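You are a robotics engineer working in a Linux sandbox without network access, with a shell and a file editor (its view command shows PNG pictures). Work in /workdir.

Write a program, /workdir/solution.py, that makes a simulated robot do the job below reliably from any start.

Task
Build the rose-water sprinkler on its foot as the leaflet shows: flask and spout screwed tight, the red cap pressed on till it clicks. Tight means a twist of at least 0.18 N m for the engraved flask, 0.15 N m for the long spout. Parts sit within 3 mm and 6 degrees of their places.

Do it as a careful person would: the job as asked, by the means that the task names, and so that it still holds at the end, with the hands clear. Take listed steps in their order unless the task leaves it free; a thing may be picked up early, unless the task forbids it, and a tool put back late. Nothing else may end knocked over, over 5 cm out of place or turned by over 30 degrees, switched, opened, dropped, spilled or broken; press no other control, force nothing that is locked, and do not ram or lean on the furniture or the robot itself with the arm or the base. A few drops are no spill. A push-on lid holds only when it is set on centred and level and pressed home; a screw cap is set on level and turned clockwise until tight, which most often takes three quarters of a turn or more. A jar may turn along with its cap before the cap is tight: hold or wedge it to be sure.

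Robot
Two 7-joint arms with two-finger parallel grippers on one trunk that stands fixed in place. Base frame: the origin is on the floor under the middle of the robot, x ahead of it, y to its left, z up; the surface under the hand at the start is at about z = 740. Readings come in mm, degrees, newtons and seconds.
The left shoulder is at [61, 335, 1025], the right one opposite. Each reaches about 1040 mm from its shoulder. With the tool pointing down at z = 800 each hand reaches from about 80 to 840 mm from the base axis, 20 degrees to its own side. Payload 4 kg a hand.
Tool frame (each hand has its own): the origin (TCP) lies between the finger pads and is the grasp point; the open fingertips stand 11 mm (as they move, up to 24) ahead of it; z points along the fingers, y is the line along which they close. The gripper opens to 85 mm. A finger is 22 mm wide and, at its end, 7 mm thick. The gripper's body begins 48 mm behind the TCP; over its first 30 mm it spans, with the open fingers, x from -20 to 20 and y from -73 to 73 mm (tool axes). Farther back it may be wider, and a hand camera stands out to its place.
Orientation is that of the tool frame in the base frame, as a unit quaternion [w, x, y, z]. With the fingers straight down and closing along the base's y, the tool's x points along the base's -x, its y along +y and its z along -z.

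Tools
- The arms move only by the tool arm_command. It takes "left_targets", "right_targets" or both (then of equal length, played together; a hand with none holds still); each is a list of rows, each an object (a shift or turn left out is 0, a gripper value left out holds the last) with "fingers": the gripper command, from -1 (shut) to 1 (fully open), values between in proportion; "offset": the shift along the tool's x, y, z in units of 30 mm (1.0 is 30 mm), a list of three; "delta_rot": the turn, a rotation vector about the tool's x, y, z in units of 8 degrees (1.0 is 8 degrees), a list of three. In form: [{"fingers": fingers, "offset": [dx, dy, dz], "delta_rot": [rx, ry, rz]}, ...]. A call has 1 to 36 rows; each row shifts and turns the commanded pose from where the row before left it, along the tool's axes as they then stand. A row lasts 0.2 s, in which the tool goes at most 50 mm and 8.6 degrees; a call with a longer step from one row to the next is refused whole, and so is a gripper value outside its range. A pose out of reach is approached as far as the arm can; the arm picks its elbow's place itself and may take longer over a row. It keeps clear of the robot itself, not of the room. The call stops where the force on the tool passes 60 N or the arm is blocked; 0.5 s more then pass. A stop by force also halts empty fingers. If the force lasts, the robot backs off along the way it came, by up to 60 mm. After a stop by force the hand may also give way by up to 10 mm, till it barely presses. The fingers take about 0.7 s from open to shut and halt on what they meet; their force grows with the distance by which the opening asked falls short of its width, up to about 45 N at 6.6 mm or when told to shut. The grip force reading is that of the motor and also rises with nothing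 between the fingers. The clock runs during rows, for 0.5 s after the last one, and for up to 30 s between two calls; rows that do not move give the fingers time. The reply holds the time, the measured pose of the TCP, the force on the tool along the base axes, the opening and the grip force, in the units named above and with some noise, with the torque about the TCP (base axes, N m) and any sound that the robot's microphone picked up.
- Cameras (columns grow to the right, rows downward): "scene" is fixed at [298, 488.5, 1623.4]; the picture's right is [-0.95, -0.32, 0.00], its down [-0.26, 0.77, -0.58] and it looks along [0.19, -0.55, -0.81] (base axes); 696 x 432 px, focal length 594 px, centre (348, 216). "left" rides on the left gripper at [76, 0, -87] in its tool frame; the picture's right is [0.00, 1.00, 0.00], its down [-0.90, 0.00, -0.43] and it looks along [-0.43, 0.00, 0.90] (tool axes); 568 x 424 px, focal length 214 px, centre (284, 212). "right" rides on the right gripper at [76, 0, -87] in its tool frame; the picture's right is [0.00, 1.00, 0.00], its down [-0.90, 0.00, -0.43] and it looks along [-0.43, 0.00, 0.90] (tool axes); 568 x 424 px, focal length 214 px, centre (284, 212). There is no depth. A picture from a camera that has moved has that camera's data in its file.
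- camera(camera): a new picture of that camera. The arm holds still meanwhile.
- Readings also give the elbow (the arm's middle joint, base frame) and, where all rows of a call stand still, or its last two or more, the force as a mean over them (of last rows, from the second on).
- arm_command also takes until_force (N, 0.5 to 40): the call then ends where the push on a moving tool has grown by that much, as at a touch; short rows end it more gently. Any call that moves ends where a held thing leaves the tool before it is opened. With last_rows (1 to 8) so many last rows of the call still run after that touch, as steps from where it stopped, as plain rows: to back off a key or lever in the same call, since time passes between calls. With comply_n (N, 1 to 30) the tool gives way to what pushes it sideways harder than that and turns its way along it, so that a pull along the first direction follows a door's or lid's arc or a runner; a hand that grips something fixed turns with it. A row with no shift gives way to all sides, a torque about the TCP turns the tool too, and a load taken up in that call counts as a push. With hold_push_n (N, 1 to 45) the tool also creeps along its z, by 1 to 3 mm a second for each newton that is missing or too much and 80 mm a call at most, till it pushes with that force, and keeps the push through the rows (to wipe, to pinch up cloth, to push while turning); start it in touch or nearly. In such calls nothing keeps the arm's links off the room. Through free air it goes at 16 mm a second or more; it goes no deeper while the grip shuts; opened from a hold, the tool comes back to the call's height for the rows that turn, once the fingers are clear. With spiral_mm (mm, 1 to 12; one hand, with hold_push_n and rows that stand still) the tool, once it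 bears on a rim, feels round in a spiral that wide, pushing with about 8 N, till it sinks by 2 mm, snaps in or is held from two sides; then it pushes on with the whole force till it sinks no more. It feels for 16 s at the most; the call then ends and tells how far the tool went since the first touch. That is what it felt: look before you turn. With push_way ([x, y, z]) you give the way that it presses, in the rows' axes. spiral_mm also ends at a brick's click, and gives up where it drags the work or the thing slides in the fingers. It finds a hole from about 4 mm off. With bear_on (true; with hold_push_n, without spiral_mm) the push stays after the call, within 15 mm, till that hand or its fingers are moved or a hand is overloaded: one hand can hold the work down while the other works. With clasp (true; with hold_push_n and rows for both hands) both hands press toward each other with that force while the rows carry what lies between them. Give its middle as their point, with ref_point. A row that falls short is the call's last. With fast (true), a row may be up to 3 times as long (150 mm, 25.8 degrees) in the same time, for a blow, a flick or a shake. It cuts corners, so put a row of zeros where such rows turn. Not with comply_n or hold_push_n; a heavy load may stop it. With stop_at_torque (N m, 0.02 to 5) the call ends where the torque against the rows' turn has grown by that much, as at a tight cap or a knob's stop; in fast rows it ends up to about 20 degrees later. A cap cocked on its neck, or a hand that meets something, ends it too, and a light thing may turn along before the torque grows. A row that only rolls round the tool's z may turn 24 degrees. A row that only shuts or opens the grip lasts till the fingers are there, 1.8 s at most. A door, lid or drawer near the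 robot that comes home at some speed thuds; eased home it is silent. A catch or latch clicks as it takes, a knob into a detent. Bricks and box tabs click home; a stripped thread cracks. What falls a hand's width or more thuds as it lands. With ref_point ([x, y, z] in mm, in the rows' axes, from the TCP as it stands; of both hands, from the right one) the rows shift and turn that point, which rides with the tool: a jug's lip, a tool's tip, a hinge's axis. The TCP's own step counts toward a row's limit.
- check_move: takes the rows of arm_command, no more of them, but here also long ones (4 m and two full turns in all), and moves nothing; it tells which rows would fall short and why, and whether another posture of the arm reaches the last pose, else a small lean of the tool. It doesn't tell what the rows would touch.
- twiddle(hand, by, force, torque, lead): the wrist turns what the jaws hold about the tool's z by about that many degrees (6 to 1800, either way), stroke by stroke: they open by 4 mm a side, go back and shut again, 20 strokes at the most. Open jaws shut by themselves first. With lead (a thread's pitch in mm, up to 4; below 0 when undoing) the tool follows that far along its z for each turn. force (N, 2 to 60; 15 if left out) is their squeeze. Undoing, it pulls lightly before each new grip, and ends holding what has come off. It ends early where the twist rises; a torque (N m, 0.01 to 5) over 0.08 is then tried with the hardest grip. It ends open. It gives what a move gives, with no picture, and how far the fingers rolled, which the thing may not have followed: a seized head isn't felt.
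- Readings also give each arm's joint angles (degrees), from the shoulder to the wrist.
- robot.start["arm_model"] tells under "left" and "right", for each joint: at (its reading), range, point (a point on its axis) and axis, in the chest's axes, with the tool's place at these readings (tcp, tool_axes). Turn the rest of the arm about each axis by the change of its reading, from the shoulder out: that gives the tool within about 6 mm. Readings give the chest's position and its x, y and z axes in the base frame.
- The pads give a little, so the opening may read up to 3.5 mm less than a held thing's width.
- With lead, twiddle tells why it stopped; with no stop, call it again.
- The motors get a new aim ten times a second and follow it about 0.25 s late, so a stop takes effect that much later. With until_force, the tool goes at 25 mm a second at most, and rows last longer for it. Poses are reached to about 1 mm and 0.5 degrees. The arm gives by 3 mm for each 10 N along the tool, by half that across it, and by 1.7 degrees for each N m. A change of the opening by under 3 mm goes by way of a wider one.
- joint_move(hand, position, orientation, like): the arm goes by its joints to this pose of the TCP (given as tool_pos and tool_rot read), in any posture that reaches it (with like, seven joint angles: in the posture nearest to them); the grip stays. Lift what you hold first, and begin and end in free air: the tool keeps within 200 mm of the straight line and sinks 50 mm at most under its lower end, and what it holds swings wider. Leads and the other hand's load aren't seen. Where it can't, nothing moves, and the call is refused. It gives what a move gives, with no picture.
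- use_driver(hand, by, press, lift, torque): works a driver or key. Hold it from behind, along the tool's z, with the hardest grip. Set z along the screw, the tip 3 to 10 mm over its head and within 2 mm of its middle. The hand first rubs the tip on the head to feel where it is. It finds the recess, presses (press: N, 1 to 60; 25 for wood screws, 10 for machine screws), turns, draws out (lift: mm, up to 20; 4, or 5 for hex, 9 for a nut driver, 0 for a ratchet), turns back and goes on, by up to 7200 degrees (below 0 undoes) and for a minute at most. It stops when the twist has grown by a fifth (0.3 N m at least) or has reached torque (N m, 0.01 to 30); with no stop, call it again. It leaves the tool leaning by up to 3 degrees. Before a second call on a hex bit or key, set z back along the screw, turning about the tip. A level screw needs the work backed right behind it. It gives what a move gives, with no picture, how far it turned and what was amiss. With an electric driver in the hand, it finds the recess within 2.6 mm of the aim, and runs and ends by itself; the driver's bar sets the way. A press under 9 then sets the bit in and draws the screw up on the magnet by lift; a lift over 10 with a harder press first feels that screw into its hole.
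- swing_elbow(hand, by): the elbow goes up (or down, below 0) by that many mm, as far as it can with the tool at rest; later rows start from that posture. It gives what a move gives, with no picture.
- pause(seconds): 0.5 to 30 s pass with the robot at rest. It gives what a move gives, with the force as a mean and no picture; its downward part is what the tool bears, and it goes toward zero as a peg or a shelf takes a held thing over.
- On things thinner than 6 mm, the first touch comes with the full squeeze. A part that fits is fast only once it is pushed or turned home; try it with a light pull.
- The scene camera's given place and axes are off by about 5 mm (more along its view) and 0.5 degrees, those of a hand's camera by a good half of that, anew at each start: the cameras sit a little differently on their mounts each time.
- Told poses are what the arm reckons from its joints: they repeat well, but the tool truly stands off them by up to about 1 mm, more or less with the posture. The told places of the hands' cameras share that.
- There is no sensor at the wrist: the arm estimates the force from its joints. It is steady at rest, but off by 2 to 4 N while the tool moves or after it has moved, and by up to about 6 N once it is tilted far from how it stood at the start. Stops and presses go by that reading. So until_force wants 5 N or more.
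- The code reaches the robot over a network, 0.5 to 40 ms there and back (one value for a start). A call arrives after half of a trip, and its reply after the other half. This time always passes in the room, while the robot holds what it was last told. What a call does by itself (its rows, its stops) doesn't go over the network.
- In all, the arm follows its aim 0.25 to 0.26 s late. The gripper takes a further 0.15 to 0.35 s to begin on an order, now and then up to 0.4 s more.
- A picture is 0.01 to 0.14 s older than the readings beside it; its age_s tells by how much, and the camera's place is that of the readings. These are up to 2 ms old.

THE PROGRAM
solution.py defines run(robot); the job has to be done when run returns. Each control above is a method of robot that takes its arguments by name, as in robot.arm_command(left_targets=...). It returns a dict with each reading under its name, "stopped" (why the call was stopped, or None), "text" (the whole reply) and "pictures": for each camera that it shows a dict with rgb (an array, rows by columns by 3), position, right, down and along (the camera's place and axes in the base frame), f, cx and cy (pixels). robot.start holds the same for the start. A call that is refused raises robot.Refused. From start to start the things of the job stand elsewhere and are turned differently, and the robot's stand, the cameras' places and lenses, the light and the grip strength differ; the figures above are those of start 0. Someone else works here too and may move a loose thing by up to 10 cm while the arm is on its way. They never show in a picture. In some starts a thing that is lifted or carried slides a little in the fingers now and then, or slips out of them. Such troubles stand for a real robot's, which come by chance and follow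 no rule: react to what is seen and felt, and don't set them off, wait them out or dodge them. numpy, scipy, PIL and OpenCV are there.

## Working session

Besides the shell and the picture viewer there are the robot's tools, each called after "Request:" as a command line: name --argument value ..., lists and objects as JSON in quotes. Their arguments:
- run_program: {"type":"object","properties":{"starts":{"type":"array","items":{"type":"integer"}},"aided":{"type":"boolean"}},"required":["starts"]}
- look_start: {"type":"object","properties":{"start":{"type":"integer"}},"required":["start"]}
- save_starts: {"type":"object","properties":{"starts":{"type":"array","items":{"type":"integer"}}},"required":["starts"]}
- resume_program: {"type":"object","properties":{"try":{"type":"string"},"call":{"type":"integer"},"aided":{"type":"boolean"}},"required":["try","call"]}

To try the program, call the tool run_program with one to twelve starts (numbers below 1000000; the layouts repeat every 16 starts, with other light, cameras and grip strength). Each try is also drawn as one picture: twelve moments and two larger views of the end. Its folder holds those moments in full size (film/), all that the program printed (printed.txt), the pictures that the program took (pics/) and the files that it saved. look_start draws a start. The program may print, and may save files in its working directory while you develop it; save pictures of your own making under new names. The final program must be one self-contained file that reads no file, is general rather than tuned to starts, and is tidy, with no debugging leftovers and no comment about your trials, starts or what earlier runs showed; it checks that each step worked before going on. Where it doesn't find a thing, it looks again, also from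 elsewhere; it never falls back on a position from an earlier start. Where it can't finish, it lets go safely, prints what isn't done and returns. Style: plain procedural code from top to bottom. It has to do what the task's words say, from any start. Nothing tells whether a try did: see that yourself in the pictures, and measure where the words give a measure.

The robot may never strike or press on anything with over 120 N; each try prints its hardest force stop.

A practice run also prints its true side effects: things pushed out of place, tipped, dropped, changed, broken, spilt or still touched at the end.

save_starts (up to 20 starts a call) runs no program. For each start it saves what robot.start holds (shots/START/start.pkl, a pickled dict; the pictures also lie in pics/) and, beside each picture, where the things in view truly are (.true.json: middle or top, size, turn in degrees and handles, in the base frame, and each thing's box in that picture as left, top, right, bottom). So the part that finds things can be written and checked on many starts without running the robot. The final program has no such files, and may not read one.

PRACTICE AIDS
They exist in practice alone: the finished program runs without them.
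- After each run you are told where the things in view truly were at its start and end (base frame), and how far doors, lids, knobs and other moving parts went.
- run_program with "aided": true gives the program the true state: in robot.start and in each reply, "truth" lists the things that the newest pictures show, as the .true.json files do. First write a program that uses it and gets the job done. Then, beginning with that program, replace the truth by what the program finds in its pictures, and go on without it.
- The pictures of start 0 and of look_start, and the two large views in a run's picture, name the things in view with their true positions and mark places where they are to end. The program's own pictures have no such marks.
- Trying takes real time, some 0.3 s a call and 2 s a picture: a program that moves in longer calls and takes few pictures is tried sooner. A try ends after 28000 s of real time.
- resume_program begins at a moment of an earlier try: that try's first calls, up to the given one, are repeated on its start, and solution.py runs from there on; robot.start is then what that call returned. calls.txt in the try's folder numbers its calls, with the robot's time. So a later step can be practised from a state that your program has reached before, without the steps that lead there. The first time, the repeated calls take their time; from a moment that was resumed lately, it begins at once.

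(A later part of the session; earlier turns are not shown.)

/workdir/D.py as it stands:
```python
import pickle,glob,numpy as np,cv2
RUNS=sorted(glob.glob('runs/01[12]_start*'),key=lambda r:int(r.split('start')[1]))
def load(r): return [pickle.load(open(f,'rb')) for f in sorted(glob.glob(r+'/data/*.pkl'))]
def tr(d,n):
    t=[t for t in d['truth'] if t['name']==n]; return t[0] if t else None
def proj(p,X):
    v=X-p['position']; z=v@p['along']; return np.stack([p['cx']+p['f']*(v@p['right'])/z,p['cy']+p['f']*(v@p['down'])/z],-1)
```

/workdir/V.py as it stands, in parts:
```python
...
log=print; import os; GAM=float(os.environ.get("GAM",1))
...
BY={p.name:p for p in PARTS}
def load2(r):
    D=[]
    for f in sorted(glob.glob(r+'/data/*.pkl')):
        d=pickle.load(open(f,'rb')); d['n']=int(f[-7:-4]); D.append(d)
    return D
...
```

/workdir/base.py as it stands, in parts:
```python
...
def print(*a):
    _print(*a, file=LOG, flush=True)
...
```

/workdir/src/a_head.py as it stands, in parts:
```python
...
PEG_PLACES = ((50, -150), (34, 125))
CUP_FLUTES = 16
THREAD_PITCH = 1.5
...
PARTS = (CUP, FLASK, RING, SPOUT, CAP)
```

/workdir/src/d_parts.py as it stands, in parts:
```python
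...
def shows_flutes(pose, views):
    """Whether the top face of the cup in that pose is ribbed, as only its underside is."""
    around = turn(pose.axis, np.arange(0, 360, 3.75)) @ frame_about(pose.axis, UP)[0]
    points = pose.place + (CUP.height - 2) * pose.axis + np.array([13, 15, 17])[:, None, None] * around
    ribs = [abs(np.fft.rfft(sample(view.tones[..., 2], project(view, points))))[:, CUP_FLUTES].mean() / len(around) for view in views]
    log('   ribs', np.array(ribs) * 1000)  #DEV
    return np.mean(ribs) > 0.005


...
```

```bash
cd /workdir; cat V.py; cat t9.py; cat t19.py; cat t16.py; cat L.sh stats.sh; ls runs
```

```text
import glob
from D import *
import sys
log=print; import os; GAM=float(os.environ.get("GAM",1))
for f in sorted(glob.glob('src/[a-z]_*.py')): exec(compile(open(f).read(),f,'exec'))
np.set_printoptions(precision=2,suppress=True,linewidth=200)
def mkjob(D):
    job=SimpleNamespace(cameras={d['hand']:SimpleNamespace(mount=np.zeros(6),gains=white_balance(d['pic'])) for d in D[:2]},ruled_out=[])
    return job
def mkview(job,d):
    h=d['hand']; x,y,z,w=Rotation.from_matrix(d['pose'][1]).as_quat()
    job.now={h+'_tool_pos':d['pose'][0],h+'_tool_rot':[w,x,y,z],h+'_width':d['width']}
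    v=new_view(job,h,d['pic']); v.d=d; v.rgb=d['pic']['rgb']; return v
def calibrated(r):
    D=load(r); job=mkjob(D); V=[mkview(job,d) for d in D]
    b=search_board(V[:2]); job.boards={}
    for h in HANDS:
        job.boards[h],n=fit_board([v for v in V if v.d['hand']==h and v.d['tag']=='foot'],b,(14,8,4,2,2),True)
    return job,V
def tile(v,part,pose,half=60,size=280,text='',draw=True):
    c=project(v,pose.place+pose.axis*part.height/2); s=size/(2*half)
    M=np.array([[s,0,size/2-s*c[0]],[0,s,size/2-s*c[1]]])
    im=cv2.warpAffine(v.rgb[:,:,::-1],M,(size,size),flags=cv2.INTER_CUBIC)
    if draw:
        q=project(v,pose.place+seen_shape(part,pose,v).points)*s+M[:,2]
        for x,y in q: cv2.circle(im,(int(x*16),int(y*16)),14,(0,255,0),-1,cv2.LINE_AA,4)
    cv2.putText(im,text,(3,12),0,.42,(0,255,255),1); return im
def sheet(ims,cols,out='v/a.png'):
    ims=list(ims)
    while len(ims)%cols: ims.append(ims[0]*0)
    cv2.imwrite(out,np.vstack([np.hstack(ims[i:i+cols]) for i in range(0,len(ims),cols)]))
BY={p.name:p for p in PARTS}
def load2(r):
    D=[]
    for f in sorted(glob.glob(r+'/data/*.pkl')):
        d=pickle.load(open(f,'rb')); d['n']=int(f[-7:-4]); D.append(d)
    return D
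def view2(d):
    if 'rgb' not in d['pic']: d['pic']['rgb']=cv2.imdecode(d['pic']['png'],1)
    job=SimpleNamespace(cameras={d['hand']:d['camera']},board=d['board'],ruled_out=[],loose=d['loose'])
    v=mkview(job,d); return job,v
exec(open('V.py').read())
import time
log=lambda *a:None
st=pickle.load(open('shots/0/start.pkl','rb'))
def setup(r):
    job,V=calibrated(r); job.board=job.boards['left']
    job.arms={h:read_arm(st,h) for h in HANDS}; job.now=st; job.bare=np.zeros(MAP_SHAPE,np.float32); job.loose={}; job.built=[FOOT]
    note_bare(job,V)
    for part in PARTS:
        vs=[v for v in V if v.d['tag']==part.name][:2]
        job.board=job.boards[vs[0].d['hand']]
        p=locate(job,part,vs)
        if p is None or p.merit<.33: p=locate(job,part,[v for v in V if v.d['tag']==part.name][1:])
        job.loose[part.name]=p
    return job
def tell(job,hand,part,pose):
    t=time.time(); plan=plan_grip(job,hand,part,pose)
    if plan is None: print('  ',part.name,hand,'NO PLAN',pose.place,angle_between(pose.axis,UP)); return None
    g,goals=plan
    c=goal_costs(job,hand,part,g.hold,goals,height_maps(job,without=part,stack=not goals.on_stack)); b=c.argmin()
    p,a=tool_poses(g.hold,goals.places[b],goals.frames[b])
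    w=g.hold.place+part.waist*g.hold.frame[:,2]
    print('   %-14s %-5s tilt %3.0f pitch %2.0f bite %.1f aside %2.0f cost %.1f | %s lean %3.0f pitch %2.0f cost %.1f at %s  %.1fs'%(part.name,hand,angle_between(pose.axis,UP),angle_between(g.axes[:,2],-UP),tip_reach(part.width)-w[2],w[0],g.cost,'stack' if goals.on_stack else 'board',angle_between(goals.frames[b][:,2],UP),angle_between(a[:,2],-UP),c[b],goals.places[b].round(),time.time()-t),flush=True)
    return goals.places[b],goals.frames[b],goals.on_stack
if __name__=='__main__':
  for r in RUNS[int(sys.argv[1])::2]:
    job=setup(r); print(r)
    for part in PARTS:
        for k in range(3):
            pose=job.loose[part.name]; hand=HANDS[int(pose.place[1]<0)]
            res=tell(job,hand,part,pose) or tell(job,other_hand(hand),part,pose)
            if res is None or res[2]: break
            ax=res[1][:,2]
            job.loose[part.name]=SimpleNamespace(place=res[0] if ax[2]<.6 else np.append(res[0][:2],BOARD_Z),axis=ax if ax[2]<.6 else UP)
        del job.loose[part.name]; job.built.append(part)
exec(open('V.py').read())
log=lambda *a:None
res={0:[],1:[]}
for r in sorted(glob.glob('runs/01[36]_start*')):
    for d in load2(r):
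        t=tr(d,'fluted cup')
        if not t or d['n']<15 or d['camera'] is None or d['built']>2 or 8<t['tilt']<170: continue
        job,v=view2(d); c=np.array(t['centre'])
        if np.linalg.norm(v.place-c)>330 or d['width']<59 or not showing([v],c): continue
        pose=fit_pose(CUP,SimpleNamespace(place=c-6*UP,axis=UP),[v],(4,2,2),0.5,0.5)
        around = turn(pose.axis, np.arange(0, 360, 3.75)) @ frame_about(pose.axis, UP)[0]
        points = pose.place + 10 * pose.axis + np.array([13, 15, 17])[:, None, None] * around
        f=abs(np.fft.rfft(sample(v.tones[..., 2], project(v, points)))).mean(0)/96
        res[int(t['tilt']>90)].append((f[16]*1000,np.linalg.norm(v.place-c),10+f[10:].argmax()))
for k in res: print(k,' '.join('%.1f@%d/%d'%x for x in sorted(res[k],reverse=not k)[:14]),len(res[k]))
exec(open('V.py').read())
log=lambda *a:None
import re
def holds(pattern,only=None):
    for r in sorted(glob.glob(pattern)):
        n=None
        for l in open(r+'/log.txt'):
            if l.startswith('pic'): n=int(l.split()[1])
            if l.startswith('gripped'): first=True
            if l.startswith('hold'):
                name=l[5:l.index(' shift')]; part=BY[name]
                m=[np.array(x.split(),float) for x in re.findall(r'\[([^\],]*)\]',l)[:3]]
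                if first: ref=m; nref=n
                if (only is None or part is only) and not first:
                    ld=lambda k:pickle.load(open(r+'/data/%03d.pkl'%k,'rb'))
                    true=m[0]+m[2]-ref[0]-ref[2] if len(m)>2 else None
                    yield r,part,ld(nref),ld(n),ref[0],unit(ref[1]),true
                first=False
if __name__=='__main__':
  ims=[]
  for r,part,d0,d,place,axis,true in holds('runs/016_*',SPOUT):
    if r[-2:] not in ('63','48','60'): continue
    for dd in (d0,d):
        job,v=view2(dd); p,R=dd['pose']
        pose=SimpleNamespace(place=p+R@place,axis=R@axis)
        c=project(v,pose.place+pose.axis*70); s=3
        M=np.array([[s,0,80-s*c[0]],[0,s,280-s*c[1]]])
        im=cv2.warpAffine(v.rgb[:,:,::-1],M,(160,620),flags=cv2.INTER_CUBIC)
        q=project(v,pose.place+seen_shape(SPOUT,pose,v).points)*s+M[:,2]
        for x,y in q: cv2.circle(im,(int(x*16),int(y*16)),12,(0,255,0),-1,cv2.LINE_AA,4)
        ims.append(im)
  sheet(ims[:8],8)
#!/bin/bash
grep -v -E "^pic|peak|fits|^travel|   stopped|^noted|   board" runs/$1/log.txt | cut -c1-${2:-200}
#!/bin/bash
for r in runs/$1_start*; do
 echo "== ${r#*start}: $(tail -1 $r/printed.txt | cut -c1-30) | lowered $(grep '^lowered' $r/log.txt | sed -E 's/lowered [a-z]+ ([a-z]+) .*above rest ([-0-9.]+).*/\1:\2/' | tr '\n' ' ') | lost $(grep -c '^LOST' $r/log.txt) ref $(grep -c '^refused' $r/log.txt) noway $(grep -c '^no way' $r/log.txt) miss $(grep -c '^missed' $r/log.txt) | turned $(grep -E '^   turned [a-z]' $r/log.txt | awk '{print $4}' | tr '\n' ' ') | grip $(grep -m1 '^gripped' $r/log.txt | awk '{print $5}') | minstack $(grep '^on stack' $r/log.txt | sed -E 's/.*merit ([0-9.]+).*/\1/' | sort | head -2 | tr '\n' ' ')"
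done
002_start0
003_start0
004_start15
005_start9
006_start9
007_start9
008_start9
009_start9
010_start9
011_start18
011_start24
012_start16
012_start17
012_start19
012_start20
012_start21
012_start22
012_start23
012_start27
012_start28
012_start29
012_start30
012_start31
013_start32
013_start34
013_start40
013_start41
014_start34
015_start34
016_start48
016_start49
016_start51
016_start52
016_start53
016_start54
016_start55
016_start59
016_start60
016_start61
016_start62
016_start63
```

```bash
cd /workdir && export OMP_NUM_THREADS=1 && sed -i 's/CUP_FLUTES = 16/CUP_FLUTES = 14/' src/a_head.py && sed -i 's/f\[16\]\*1000/f[14]*1000/' t19.py && time python3 t19.py
```

```text
0 11.8@224/10 10.4@226/10 9.7@310/10 7.8@292/10 7.5@225/13 7.2@225/10 6.4@297/11 6.0@150/10 5.7@327/10 4.8@148/11 4.6@149/10 4.5@274/10 2.8@260/11 2.2@149/10 75
1 17.6@150/13 21.4@218/10 21.6@148/13 22.6@149/13 26.2@148/13 27.1@149/13 27.3@149/13 28.0@148/12 28.1@148/13 29.3@148/14 30.3@207/14 30.5@149/13 30.6@148/13 30.8@149/14 38
real	0m4.741s
user	0m4.434s
sys	0m0.276s
```

```bash
cd /workdir && cat t17.py; ./L.sh 016_start49 220 | head -60
```

```text
exec(open('t16.py').read().split("if __name__")[0])
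out={}
for r,part,d0,d,place,axis,true in holds(sys.argv[1]):
    job,v=view2(d); p,R=d['pose']; v.open[:]=1
    if true is None or p[2]<800: continue
    offs=np.arange(-6,20,.4)
    P=[SimpleNamespace(place=p+R@place-o*UP,axis=R@axis) for o in offs]
    s=np.array([outline_match(part,q,v,-UP) for q in P]); c=np.array([colour_match(part,q,[v]) for q in P])
    m=s*c/(1+(offs/30)**2); i=m.argmax(); far=abs(offs-offs[i])>3
    out.setdefault(part.name,[]).append('%s:%.1f/%.1f(%.2f,%.2f)'%(r[-2:],offs[i],true@R.T@-UP,m[i],m[far].max()))
for k in out: print(k,' '.join(out[k]))
calibrated left [416.2  81.1   0.   -0.   -0.1] 96.25 [ 2.7 -1.3 -2.2 -0.1  0.1  0. ]
calibrated right [413.6  79.5  -0.   -0.   -0.2] 94.75 [-0.9  1.3 -2.7 -0.6  0.   0. ]
===== fluted cup 91.6
close fluted cup 2 mid [316.6 208.3 758. ] tilt 0 az 180 merit 0.80 TRUE [315.0, 208.0, 758.0] tilt 0
plan fluted cup left stage 0 grips 37 [6.4 7.8 7.9 8.1 8.5 9.  9.2 9.4]
gripped fluted cup 44.4 32.0 pitch 0 132.5
hold fluted cup shift 0.4 match 0.50 now [ 0.4 -0.  23.4] [  0.    0.  -57.3] true err [-0.1 -0.5  0.3] tilt 0 w 44.4
LOST fluted cup namespace(place=array([415.9,  80.9, 831.6]), axis=array([0., 0., 1.])) stopped (left hand): the held thing left the tool; the commanded pose is now the measured one stopped (left hand): the held thing le
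on stack fluted cup miss 3.4 mid [416.5  84.  792. ] tilt 0 az -170 merit 0.10 TRUE [371.0, 151.0, 758.0] tilt 180
on stack fluted cup miss 1.1 mid [416.8  80.5 792. ] tilt 0 az -128 merit 0.10 TRUE [371.0, 151.0, 758.0] tilt 180
close fluted cup 2 mid [372.1 151.3 758. ] tilt 0 az 0 merit 0.45 TRUE [371.0, 151.0, 758.0] tilt 180
plan fluted cup left stage 0 grips 37 [3.6 5.1 5.3 5.6 6.3 6.9 6.8 7.1]
gripped fluted cup 44.0 31.4 pitch 0 202.8
hold fluted cup shift 2.0 match 0.45 now [ 2.  -0.  23.4] [  0.    0.  -57.3] true err [-1.5 -0.1 -0. ] tilt 180 w 44.0
hold fluted cup shift 6.4 match 0.38 now [ 2.  -0.  29.8] [  0.    0.  -57.3] true err [-1.6  0.1 -5.6] tilt 180 w 43.6
lowered fluted cup [0. 0.] above rest 15.2 [1.2, 0.5, -0.1] False True
hold fluted cup shift 0.4 match 0.36 now [ 2.  -0.  30.2] [  0.    0.  -57.3] true err [-1.6 -0.1 -5.6] tilt 179 w 43.6
lowered fluted cup [1.6 0. ] above rest -4.6 [-0.1, 0.9, 0.4] False False
on stack fluted cup miss 1.7 mid [417.6  79.9 792. ] tilt 0 az -119 merit 0.23 TRUE [416.0, 80.0, 792.0] tilt 180
on stack fluted cup miss 1.6 mid [417.   79.9 792. ] tilt 0 az -133 merit 0.28 TRUE [416.0, 80.0, 792.0] tilt 180
on stack fluted cup miss 1.8 mid [417.5  80.3 792. ] tilt 0 az -151 merit 0.24 TRUE [416.0, 80.0, 792.0] tilt 180
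on stack fluted cup miss 1.0 mid [416.5  81.6 792. ] tilt 0 az -120 merit 0.21 TRUE [416.0, 80.0, 792.0] tilt 180
on stack fluted cup miss 1.3 mid [416.5  79.4 792. ] tilt 0 az -129 merit 0.23 TRUE [416.0, 80.0, 792.0] tilt 180
on stack fluted cup miss 0.7 mid [416.2  81.  792. ] tilt 0 az -117 merit 0.24 TRUE [416.0, 80.0, 792.0] tilt 180
on stack fluted cup miss 1.2 mid [416.8  80.  792. ] tilt 0 az -139 merit 0.19 TRUE [416.0, 80.0, 792.0] tilt 180
on stack fluted cup miss 0.1 mid [415.8  80.8 792. ] tilt 0 az -124 merit 0.18 TRUE [416.0, 80.0, 792.0] tilt 180
on stack fluted cup miss 1.4 mid [417.1  80.5 792. ] tilt 0 az -131 merit 0.22 TRUE [416.0, 80.0, 792.0] tilt 180
on stack fluted cup miss 0.0 mid [415.8  80.8 792. ] tilt 0 az -126 merit 0.19 TRUE [416.0, 80.0, 792.0] tilt 180
on stack fluted cup miss 1.3 mid [416.8  80.2 792. ] tilt 0 az -140 merit 0.23 TRUE [416.0, 80.0, 792.0] tilt 180
on stack fluted cup miss 1.0 mid [416.5  81.4 792. ] tilt 0 az -124 merit 0.20 TRUE [416.0, 80.0, 792.0] tilt 180
on stack fluted cup miss 1.2 mid [416.9  79.9 792. ] tilt 0 az -136 merit 0.21 TRUE [416.0, 80.0, 792.0] tilt 180
on stack fluted cup miss 1.2 mid [416.6  81.6 792. ] tilt 0 az -115 merit 0.20 TRUE [416.0, 80.0, 792.0] tilt 180
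on stack fluted cup miss 1.7 mid [417.6  80.4 792. ] tilt 0 az -140 merit 0.25 TRUE [416.0, 80.0, 792.0] tilt 180
on stack fluted cup miss 0.9 mid [416.6  81.3 792. ] tilt 0 az -116 merit 0.21 TRUE [416.0, 80.0, 792.0] tilt 180
on stack fluted cup miss 1.5 mid [417.1  80.2 792. ] tilt 0 az -144 merit 0.24 TRUE [416.0, 80.0, 792.0] tilt 180
on stack fluted cup miss 0.9 mid [416.5  81.3 792. ] tilt 0 az -122 merit 0.20 TRUE [416.0, 80.0, 792.0] tilt 180
on stack fluted cup miss 1.4 mid [417.1  80.3 792. ] tilt 0 az -133 merit 0.23 TRUE [416.0, 80.0, 792.0] tilt 180
on stack fluted cup miss 1.5 mid [416.9  81.5 792. ] tilt 0 az -121 merit 0.22 TRUE [416.0, 80.0, 792.0] tilt 180
on stack fluted cup miss 1.2 mid [416.7  80.1 792. ] tilt 0 az -140 merit 0.23 TRUE [416.0, 80.0, 792.0] tilt 180
on stack fluted cup miss 0.8 mid [416.4  81.3 792. ] tilt 0 az -122 merit 0.21 TRUE [416.0, 80.0, 792.0] tilt 180
on stack fluted cup miss 1.4 mid [416.9  80.1 792. ] tilt 0 az -133 merit 0.22 TRUE [416.0, 80.0, 792.0] tilt 180
on stack fluted cup miss 1.2 mid [416.6  81.7 792. ] tilt 0 az -122 merit 0.21 TRUE [416.0, 80.0, 792.0] tilt 180
on stack fluted cup miss 1.3 mid [417.3  80.5 792. ] tilt 0 az -128 merit 0.24 TRUE [416.0, 80.0, 792.0] tilt 180
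on stack fluted cup miss 0.8 mid [416.5  81.3 792. ] tilt 0 az -123 merit 0.20 TRUE [416.0, 80.0, 792.0] tilt 180
on stack fluted cup miss 1.5 mid [417.   80.4 792. ] tilt 0 az -133 merit 0.25 TRUE [416.0, 80.0, 792.0] tilt 180
on stack fluted cup miss 1.5 mid [416.9  81.7 792. ] tilt 0 az -119 merit 0.20 TRUE [416.0, 80.0, 792.0] tilt 180
on stack fluted cup miss 1.7 mid [417.2  80.2 792. ] tilt 0 az -144 merit 0.23 TRUE [416.0, 80.0, 792.0] tilt 180
on stack fluted cup miss 1.7 mid [417.  82. 792.] tilt 0 az -117 merit 0.20 TRUE [416.0, 80.0, 792.0] tilt 180
on stack fluted cup miss 1.4 mid [417.1  80.2 792. ] tilt 0 az -137 merit 0.23 TRUE [416.0, 80.0, 792.0] tilt 180
on stack fluted cup miss 0.1 mid [415.6  80.7 792. ] tilt 0 az -121 merit 0.19 TRUE [416.0, 80.0, 792.0] tilt 180
on stack fluted cup miss 1.4 mid [417.   80.3 792. ] tilt 0 az -137 merit 0.24 TRUE [416.0, 80.0, 792.0] tilt 180
on stack fluted cup miss 0.8 mid [416.3  81.1 792. ] tilt 0 az -120 merit 0.20 TRUE [416.0, 80.0, 792.0] tilt 180
```

```bash
cd /workdir && export OMP_NUM_THREADS=1 && sed -i 's/return np.mean(ribs) > 0.005/return np.mean(ribs) > 0.014/' src/d_parts.py && time python3 t17.py 'runs/016_*'; cat t18.py; python3 t18.py
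```

```text
fluted cup 48:-0.4/-0.1(0.68,0.13) 49:6.4/0.8(0.25,0.22) 49:6.8/1.2(0.22,0.20) 51:-0.8/-0.4(0.71,0.21) 52:-0.8/0.6(0.64,0.24) 53:0.4/-0.1(0.23,0.08) 54:0.0/-0.0(0.74,0.20) 55:0.0/-0.2(0.63,0.12) 59:0.0/-0.6(0.67,0.18) 60:0.8/-0.4(0.64,0.21) 61:0.4/-0.0(0.59,0.16) 62:-0.4/-0.0(0.68,0.21) 63:-0.8/-0.9(0.48,0.11)
engraved flask 48:0.4/0.2(0.28,0.07) 51:0.0/-0.6(0.34,0.08) 52:0.4/0.1(0.21,0.07) 53:-0.4/0.8(0.36,0.07) 54:0.0/0.2(0.44,0.09) 59:3.2/2.6(0.35,0.12) 60:-0.4/0.3(0.39,0.10) 61:-0.4/-0.4(0.35,0.07) 62:0.0/0.8(0.35,0.09) 63:0.0/-0.0(0.21,0.09)
blue ring 48:0.4/0.1(0.53,0.16) 51:0.4/0.2(0.57,0.16) 52:-0.4/0.1(0.79,0.12) 53:-0.4/-0.1(0.73,0.18) 54:-0.4/-0.2(0.52,0.12) 59:0.0/-0.1(0.68,0.13) 60:1.2/-0.1(0.83,0.20) 61:0.0/0.1(0.60,0.10) 62:0.0/0.3(0.75,0.14) 63:0.0/0.3(0.73,0.13)
long spout 48:0.4/0.2(0.42,0.22) 51:0.4/-0.2(0.34,0.30) 52:-0.8/-0.5(0.28,0.26) 53:1.2/-0.2(0.27,0.23) 54:0.0/0.4(0.59,0.28) 59:11.2/12.9(0.55,0.19) 60:0.4/0.5(0.29,0.24) 61:0.0/0.3(0.29,0.21) 62:0.8/-0.3(0.30,0.19) 63:11.6/10.8(0.33,0.16) 63:12.0/11.2(0.32,0.16) 63:11.6/10.6(0.33,0.17)
red cap 48:0.4/-0.6(0.52,0.16) 48:-0.4/-0.5(0.43,0.18) 48:0.0/-0.2(0.53,0.20) 51:-0.8/0.0(0.59,0.12) 52:0.0/-0.1(0.46,0.17) 52:0.0/0.0(0.45,0.16) 52:-0.4/-0.5(0.44,0.16) 52:0.0/-0.2(0.42,0.15) 53:0.0/0.3(0.63,0.19) 54:-0.8/0.1(0.73,0.17) 60:-0.8/-0.5(0.62,0.14) 61:-0.4/0.1(0.59,0.17) 62:-0.8/0.1(0.61,0.15) 63:0.8/0.2(0.49,0.11)
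exec(open('t16.py').read().split("if __name__")[0])
ims=[];E=[];last=None
for r,part,d0,d,place,axis,true in holds(sys.argv[1],CAP):
    if r==last or d['pose'][0][2]<950: continue
    last=r
    job,v=view2(d0); p,R=d0['pose']; v.open[:]=1
    pose=SimpleNamespace(place=p+R@[0,0,place[2]],axis=R@axis); way=unit(np.cross(UP,R[:,1])); offs=np.arange(-4,4,.2)
    x=offs[np.argmax([outline_match(CAP,SimpleNamespace(place=pose.place+o*way,axis=pose.axis),v,way) for o in offs])]
    pose.place=pose.place+x*way
    ims.append(tile(v,CAP,pose,32,300,r[-2:]))
    t0=(np.array(tr(d0,'red cap')['centre'])-p)@R
    job,v=view2(d); p,R=d['pose']; job.cameras[d['hand']].board=job.board; refit_board(job,d['hand'],v)
    t1=(np.array(tr(d,'red cap')['centre'])-p)@R
    g=fit_pose(SPOUT,stack_pose(job,SPOUT.seat),[v],(6,4,3,2,2),0.5,0.2); seen=g.place+108*g.axis
    ts=np.array(tr(d,'long spout')['centre'])
    cap=((t0+t1)/2)[:2]-[x,0]; stud=((ts-seen)@R)[:2]; brd=((ts-stack_pose(job,226).place)@R)[:2]
    E.append([*cap,*stud,*(cap-stud),*(cap-brd)]); print(r[-2:],'x %.1f'%x,'cap true-seen',cap,'stud true-seen',stud,'placement',cap-stud,'by board',cap-brd)
print(np.mean(E,0),np.std(E,0))
sheet(ims[:5],5)
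real	0m9.802s
user	0m9.638s
sys	0m0.094s
Traceback (most recent call last):
  File "/workdir/t18.py", line 3, in <module>
    for r,part,d0,d,place,axis,true in holds(sys.argv[1],CAP):
                                             ~~~~~~~~^^^
IndexError: list index out of range
```

```bash
cd /workdir && cat runs/016_start49/calls.txt | sed -n 1,60p | cut -c1-120; ./L.sh 016_start59 200 | sed -n '/red cap/,$p' | head -50
```

```text
1 3.2 s joint_move
2 4.8 s joint_move
3 4.8 s camera
4 13.5 s joint_move
5 13.5 s camera
6 20.9 s joint_move
7 20.9 s camera
8 22.7 s joint_move
9 22.7 s camera
10 29.5 s joint_move
11 29.5 s camera
12 36.4 s joint_move
13 36.4 s camera
14 56.6 s joint_move
15 59.4 s joint_move
16 59.4 s camera
17 68.4 s joint_move
18 68.4 s camera
19 76.2 s joint_move
20 76.2 s camera
21 77.8 s joint_move
22 77.8 s camera
23 84.6 s joint_move
24 84.6 s camera
25 91.6 s joint_move
26 91.6 s camera
27 113.0 s joint_move
28 115.7 s joint_move
29 115.7 s camera
30 122.5 s joint_move
31 122.5 s camera
32 127.1 s arm_command
33 128.8 s joint_move
34 130.7 s arm_command
35 132.5 s arm_command
36 132.5 s camera
37 133.4 s arm_command
38 134.6 s arm_command
39 137.1 s joint_move
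40 138.6 s arm_command
41 139.5 s arm_command
42 140.7 s joint_move
43 140.7 s camera
44 145.9 s joint_move
45 145.9 s camera
46 147.3 s arm_command
47 153.0 s joint_move
48 153.0 s camera
49 158.4 s joint_move
50 158.4 s camera
51 166.0 s joint_move
52 171.1 s joint_move
53 171.1 s camera
54 176.0 s joint_move
55 176.0 s camera
56 184.2 s joint_move
57 186.6 s joint_move
58 186.6 s camera
59 193.4 s joint_move
60 193.4 s camera
===== red cap 507.4
close red cap 2 mid [ 363.3 -391.6  751.9] tilt 87 az 33 merit 0.62 TRUE [363.0, -391.0, 753.0] tilt 90
plan red cap right stage 0 grips 130 [14.4  inf  inf  inf  inf  inf 15.4 16.8  inf  inf  inf  inf]
gripped red cap 24.8 25.2 pitch 33 530.2
hold red cap shift -1.6 match 0.71 now [-10.2  -0.   25.7] [ 46.4   0.  -33.7] true err [ 1.7 -0.5 -2. ] tilt 90 w 24.8
LOST red cap namespace(place=array([ 345.6, -345.1,  784.1]), axis=array([0.2, 0.8, 0.6])) stopped (right hand): the held thing left the tool; the commanded pose is now the measured one stopped (right
close red cap 2 mid [ 352.9 -413.6  751.6] tilt 91 az -129 merit 0.43 TRUE [352.0, -413.0, 752.0] tilt 120
close red cap 2 mid [ 353.7 -412.   751.8] tilt 88 az 114 merit 0.44 TRUE [352.0, -413.0, 752.0] tilt 120
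plan red cap right stage 0 grips 132 [inf inf inf inf inf inf inf inf inf inf inf inf]
gripped red cap 26.8 24.9 pitch 4 576.3
hold red cap shift -1.6 match 0.33 now [-17.5   0.   17.2] [57.  0. -6.] true err [ 1.3 -1.5 -0.4] tilt 120 w 26.8
LOST red cap namespace(place=array([ 335.2, -361.1,  792.5]), axis=array([-0.3,  0.8,  0.6])) stopped (right hand): the held thing left the tool; the commanded pose is now the measured one stopped (ri
close red cap 2 mid [ 309.7 -447.4  751.9] tilt 87 az 85 merit 0.83 TRUE [309.0, -446.0, 753.0] tilt 90
close red cap 2 mid [ 308.9 -446.7  752.2] tilt 87 az 85 merit 0.72 TRUE [309.0, -446.0, 753.0] tilt 90
plan red cap right stage 0 grips 134 [ inf  inf  inf  inf  inf 18.7  inf  inf  inf  inf 20.3  inf]
gripped red cap 24.8 25.0 pitch 51 614.0
hold red cap shift 0.4 match 0.52 now [ 6.7  0.  29.6] [-33.7   0.  -46.4] true err [ 0.2  1.  -1.1] tilt 90 w 24.8
refused it found no way there; nothing moved
put down red cap namespace(place=array([ 308.8, -458.6,  751.4]), axis=array([0.1, 1. , 0.1])) stopped in row 14 (right hand): the force on the tool changed by as much as was asked; the commanded pose
close red cap 2 mid [ 305.4 -446.2  752. ] tilt 88 az 86 merit 0.69 TRUE [306.0, -446.0, 753.0] tilt 90
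plan red cap right stage 0 grips 125 [ inf  inf  inf  inf  inf 17.7  inf  inf 17.3 17.6 20.7  inf]
gripped red cap 24.8 25.0 pitch 52 647.8
hold red cap shift 0.0 match 0.51 now [ 6.5  0.  29.2] [-33.7   0.  -46.4] true err [ 0.3  1.1 -1. ] tilt 90 w 24.8
refused it found no way there; nothing moved
put down red cap namespace(place=array([ 304.3, -461.9,  751.1]), axis=array([0.1, 1. , 0. ])) stopped in row 19 (right hand): the force on the tool changed by as much as was asked; the commanded pose
close red cap 2 mid [ 300.8 -449.1  752.4] tilt 86 az 86 merit 0.60 TRUE [301.0, -449.0, 753.0] tilt 90
plan red cap right stage 0 grips 127 [ inf  inf  inf 19.1  inf  inf  inf 17.4 17.2  inf  inf  inf]
gripped red cap 24.8 24.9 pitch 56 697.5
hold red cap shift 0.0 match 0.58 now [ 5.5  0.  29.9] [-28.6   0.  -49.6] true err [ 0.9  1.  -0.6] tilt 90 w 24.8
refused it found no way there; nothing moved
put down red cap namespace(place=array([ 299.8, -462.1,  750.8]), axis=array([0.1, 1. , 0.1])) stopped in row 20 (right hand): the force on the tool changed by as much as was asked; the commanded pose
close red cap 2 mid [ 300.1 -451.   752.4] tilt 86 az 86 merit 0.60 TRUE [300.0, -450.0, 752.0] tilt 90
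plan red cap right stage 0 grips 126 [ inf  inf  inf 19.3  inf  inf  inf 17.5 17.4  inf  inf  inf]
gripped red cap 24.8 25.0 pitch 56 748.2
hold red cap shift 0.0 match 0.50 now [ 5.5 -0.  29.9] [-28.6   0.  -49.6] true err [-0.   0.7 -1.1] tilt 90 w 24.8
refused it found no way there; nothing moved
put down red cap namespace(place=array([ 299.5, -461.5,  751.3]), axis=array([0.1, 1. , 0.1])) stopped in row 18 (right hand): the force on the tool changed by as much as was asked; the commanded pose
close red cap 2 mid [ 297.1 -449.5  752.6] tilt 86 az 86 merit 0.57 TRUE [297.0, -449.0, 753.0] tilt 90
plan red cap right stage 0 grips 116 [ inf 19.   inf  inf 19.7  inf 17.3  inf 17.5  inf 20.2  inf]
gripped red cap 24.4 25.2 pitch 50 800.0
hold red cap shift -0.8 match 0.47 now [ 6.  -0.  28.6] [-33.7   0.  -46.4] true err [-0.5  0.9  0.9] tilt 90 w 24.4
refused it found no way there; nothing moved
put down red cap namespace(place=array([ 295.9, -461.9,  752.2]), axis=array([0.1, 1. , 0.1])) stopped in row 19 (right hand): the force on the tool changed by as much as was asked; the commanded pose
close red cap 2 mid [ 295.6 -450.8  752.2] tilt 87 az 86 merit 0.55 TRUE [296.0, -450.0, 752.0] tilt 90
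plan red cap right stage 0 grips 109 [ inf  inf  inf 19.6  inf 17.3 17.6  inf 20.3 19.5  inf  inf]
gripped red cap 24.4 24.4 pitch 51 849.6
hold red cap shift -0.8 match 0.55 now [ 6.  -0.  28.6] [-33.7   0.  -46.4] true err [-0.4  1.   0.3] tilt 90 w 24.4
refused it found no way there; nothing moved
put down red cap namespace(place=array([ 294.7, -464.7,  752.8]), axis=array([0.1, 1. , 0. ])) stopped in row 18 (right hand): the force on the tool changed by as much as was asked; the commanded pose
close red cap 2 mid [ 294.3 -454.1  752.2] tilt 87 az 87 merit 0.55 TRUE [295.0, -453.0, 752.0] tilt 90
```

```bash
cd /workdir && ./stats.sh 016 | cut -c1-260; cat > t20.py <<'EOF'
exec(open('V.py').read())
# when do loose things jump without being touched?
for r in sorted(glob.glob('runs/01[36]_start*')):
    last={}; lines=open(r+'/log.txt').read().split('\n')
    for d in load2(r):
        for t in d['truth'] or []:
            if t['name'] not in BY: continue
            c=np.array(t['centre'])
            if t['name'] in last:
                c0,n0=last[t['name']]
                k=[p.name for p in PARTS].index(t['name'])
                i0=[i for i,l in enumerate(lines) if l.startswith('pic %d '%n0)][0]; i1=[i for i,l in enumerate(lines) if l.startswith('pic %d '%d['n'])][0]
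                grabbed=any(l.startswith('gripped '+t['name']) for l in lines[:i1+2])
                if np.linalg.norm(c-c0)>6 and not grabbed: print(r,t['name'],c0,c,'pics',n0,d['n'],'built',d['built'],'tool',d['pose'][0],d['hand'],'t',d['time'])
            last[t['name']]=(c,d['n'])
EOF
OMP_NUM_THREADS=1 python3 t20.py
```

```text
== 48: The sprinkler is built. | lowered cup:-0.0 flask:-0.1 ring:0.0 spout:-0.6 cap:4.3 cap:5.5 cap:-0.9  | lost 0 ref 0 noway 0 miss 0 | turned 1089.0 1093.0  | grip 22.6 | minstack 0.31 0.39 
== 49: Not fitted: fluted cup, engrav | lowered cup:15.2 cup:-4.6  | lost 1 ref 0 noway 0 miss 0 | turned  | grip 32.0 | minstack 0.10 0.10 
== 51: The sprinkler is built. | lowered cup:0.5 flask:-0.2 ring:-1.0 spout:-1.7 cap:-0.1  | lost 0 ref 0 noway 0 miss 0 | turned 1099.0 1074.0  | grip 42.6 | minstack 0.41 0.46 
== 52: The sprinkler is built. | lowered cup:0.4 flask:0.6 ring:0.0 spout:0.4 cap:5.4 cap:5.8 cap:5.4 cap:-0.3  | lost 0 ref 0 noway 0 miss 1 | turned 1083.0 1081.0  | grip 37.6 | minstack 0.40 0.42 
== 53: The sprinkler is built. | lowered cup:-0.3 flask:0.9 ring:-0.2 spout:-1.5 cap:-0.1  | lost 0 ref 0 noway 0 miss 0 | turned 1090.0 1086.0  | grip 32.7 | minstack 0.36 0.37 
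== 54: The sprinkler is built. | lowered cup:0.2 flask:0.3 ring:-0.5 spout:0.1 cap:1.1  | lost 0 ref 0 noway 0 miss 1 | turned 1101.0 1093.0  | grip 31.4 | minstack 0.33 0.40 
== 55: Not fitted: engraved flask, bl | lowered cup:-0.4  | lost 2 ref 3 noway 0 miss 0 | turned  | grip 38.9 | minstack 0.00 0.00 
== 59: Not fitted: red cap | lowered cup:0.1 flask:0.2 ring:0.0 spout:0.2  | lost 2 ref 18 noway 0 miss 1 | turned 1073.0 1097.0  | grip 24.3 | minstack 0.41 0.41 
== 60: The sprinkler is built. | lowered cup:-0.2 flask:0.8 ring:-1.8 spout:-0.5 cap:0.2  | lost 0 ref 0 noway 0 miss 0 | turned 1095.0 1083.0  | grip 19.5 | minstack 0.39 0.43 
== 61: The sprinkler is built. | lowered cup:0.2 flask:0.3 ring:-0.5 spout:-0.2 cap:0.7  | lost 0 ref 0 noway 0 miss 1 | turned 1074.0 1090.0  | grip 37.5 | minstack 0.35 0.35 
== 62: The sprinkler is built. | lowered cup:0.1 flask:-0.1 ring:-0.5 spout:-0.5 cap:0.3  | lost 0 ref 0 noway 0 miss 0 | turned 1073.0 1072.0  | grip 40.8 | minstack 0.35 0.39 
== 63: The sprinkler is built. | lowered cup:1.1 flask:-1.0 ring:-0.2 spout:10.7 spout:11.3 spout:-6.1 cap:-0.1  | lost 0 ref 0 noway 0 miss 1 | turned 1082.0 1085.0  | grip 22.3 | minstack 0.33 0.42 
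runs/013_start34 fluted cup [530. 239. 758.] [462. 248. 758.] pics 16 17 built 1 tool [512.4 256.9 872.4] left t 136.9
runs/016_start52 fluted cup [ 360. -142.  758.] [ 359. -202.  758.] pics 16 17 built 2 tool [ 349.7 -163.9  872.5] right t 125.6
runs/016_start54 fluted cup [454.  81. 758.] [549.  77. 758.] pics 16 17 built 2 tool [440.2 103.3 871.9] left t 149.4
runs/016_start59 blue ring [ 375. -178.  758.] [ 388. -249.  758.] pics 27 28 built 4 tool [ 369.  -202.9  869.5] right t 311.4
runs/016_start61 fluted cup [ 366. -102.  758.] [ 398. -172.  758.] pics 16 17 built 2 tool [ 354.4 -123.8  871.9] right t 136.9
runs/016_start63 blue ring [ 663. -269.  746.] [ 725. -266.  746.] pics 27 28 built 4 tool [ 670.5 -293.4  857.3] right t 322.0
```

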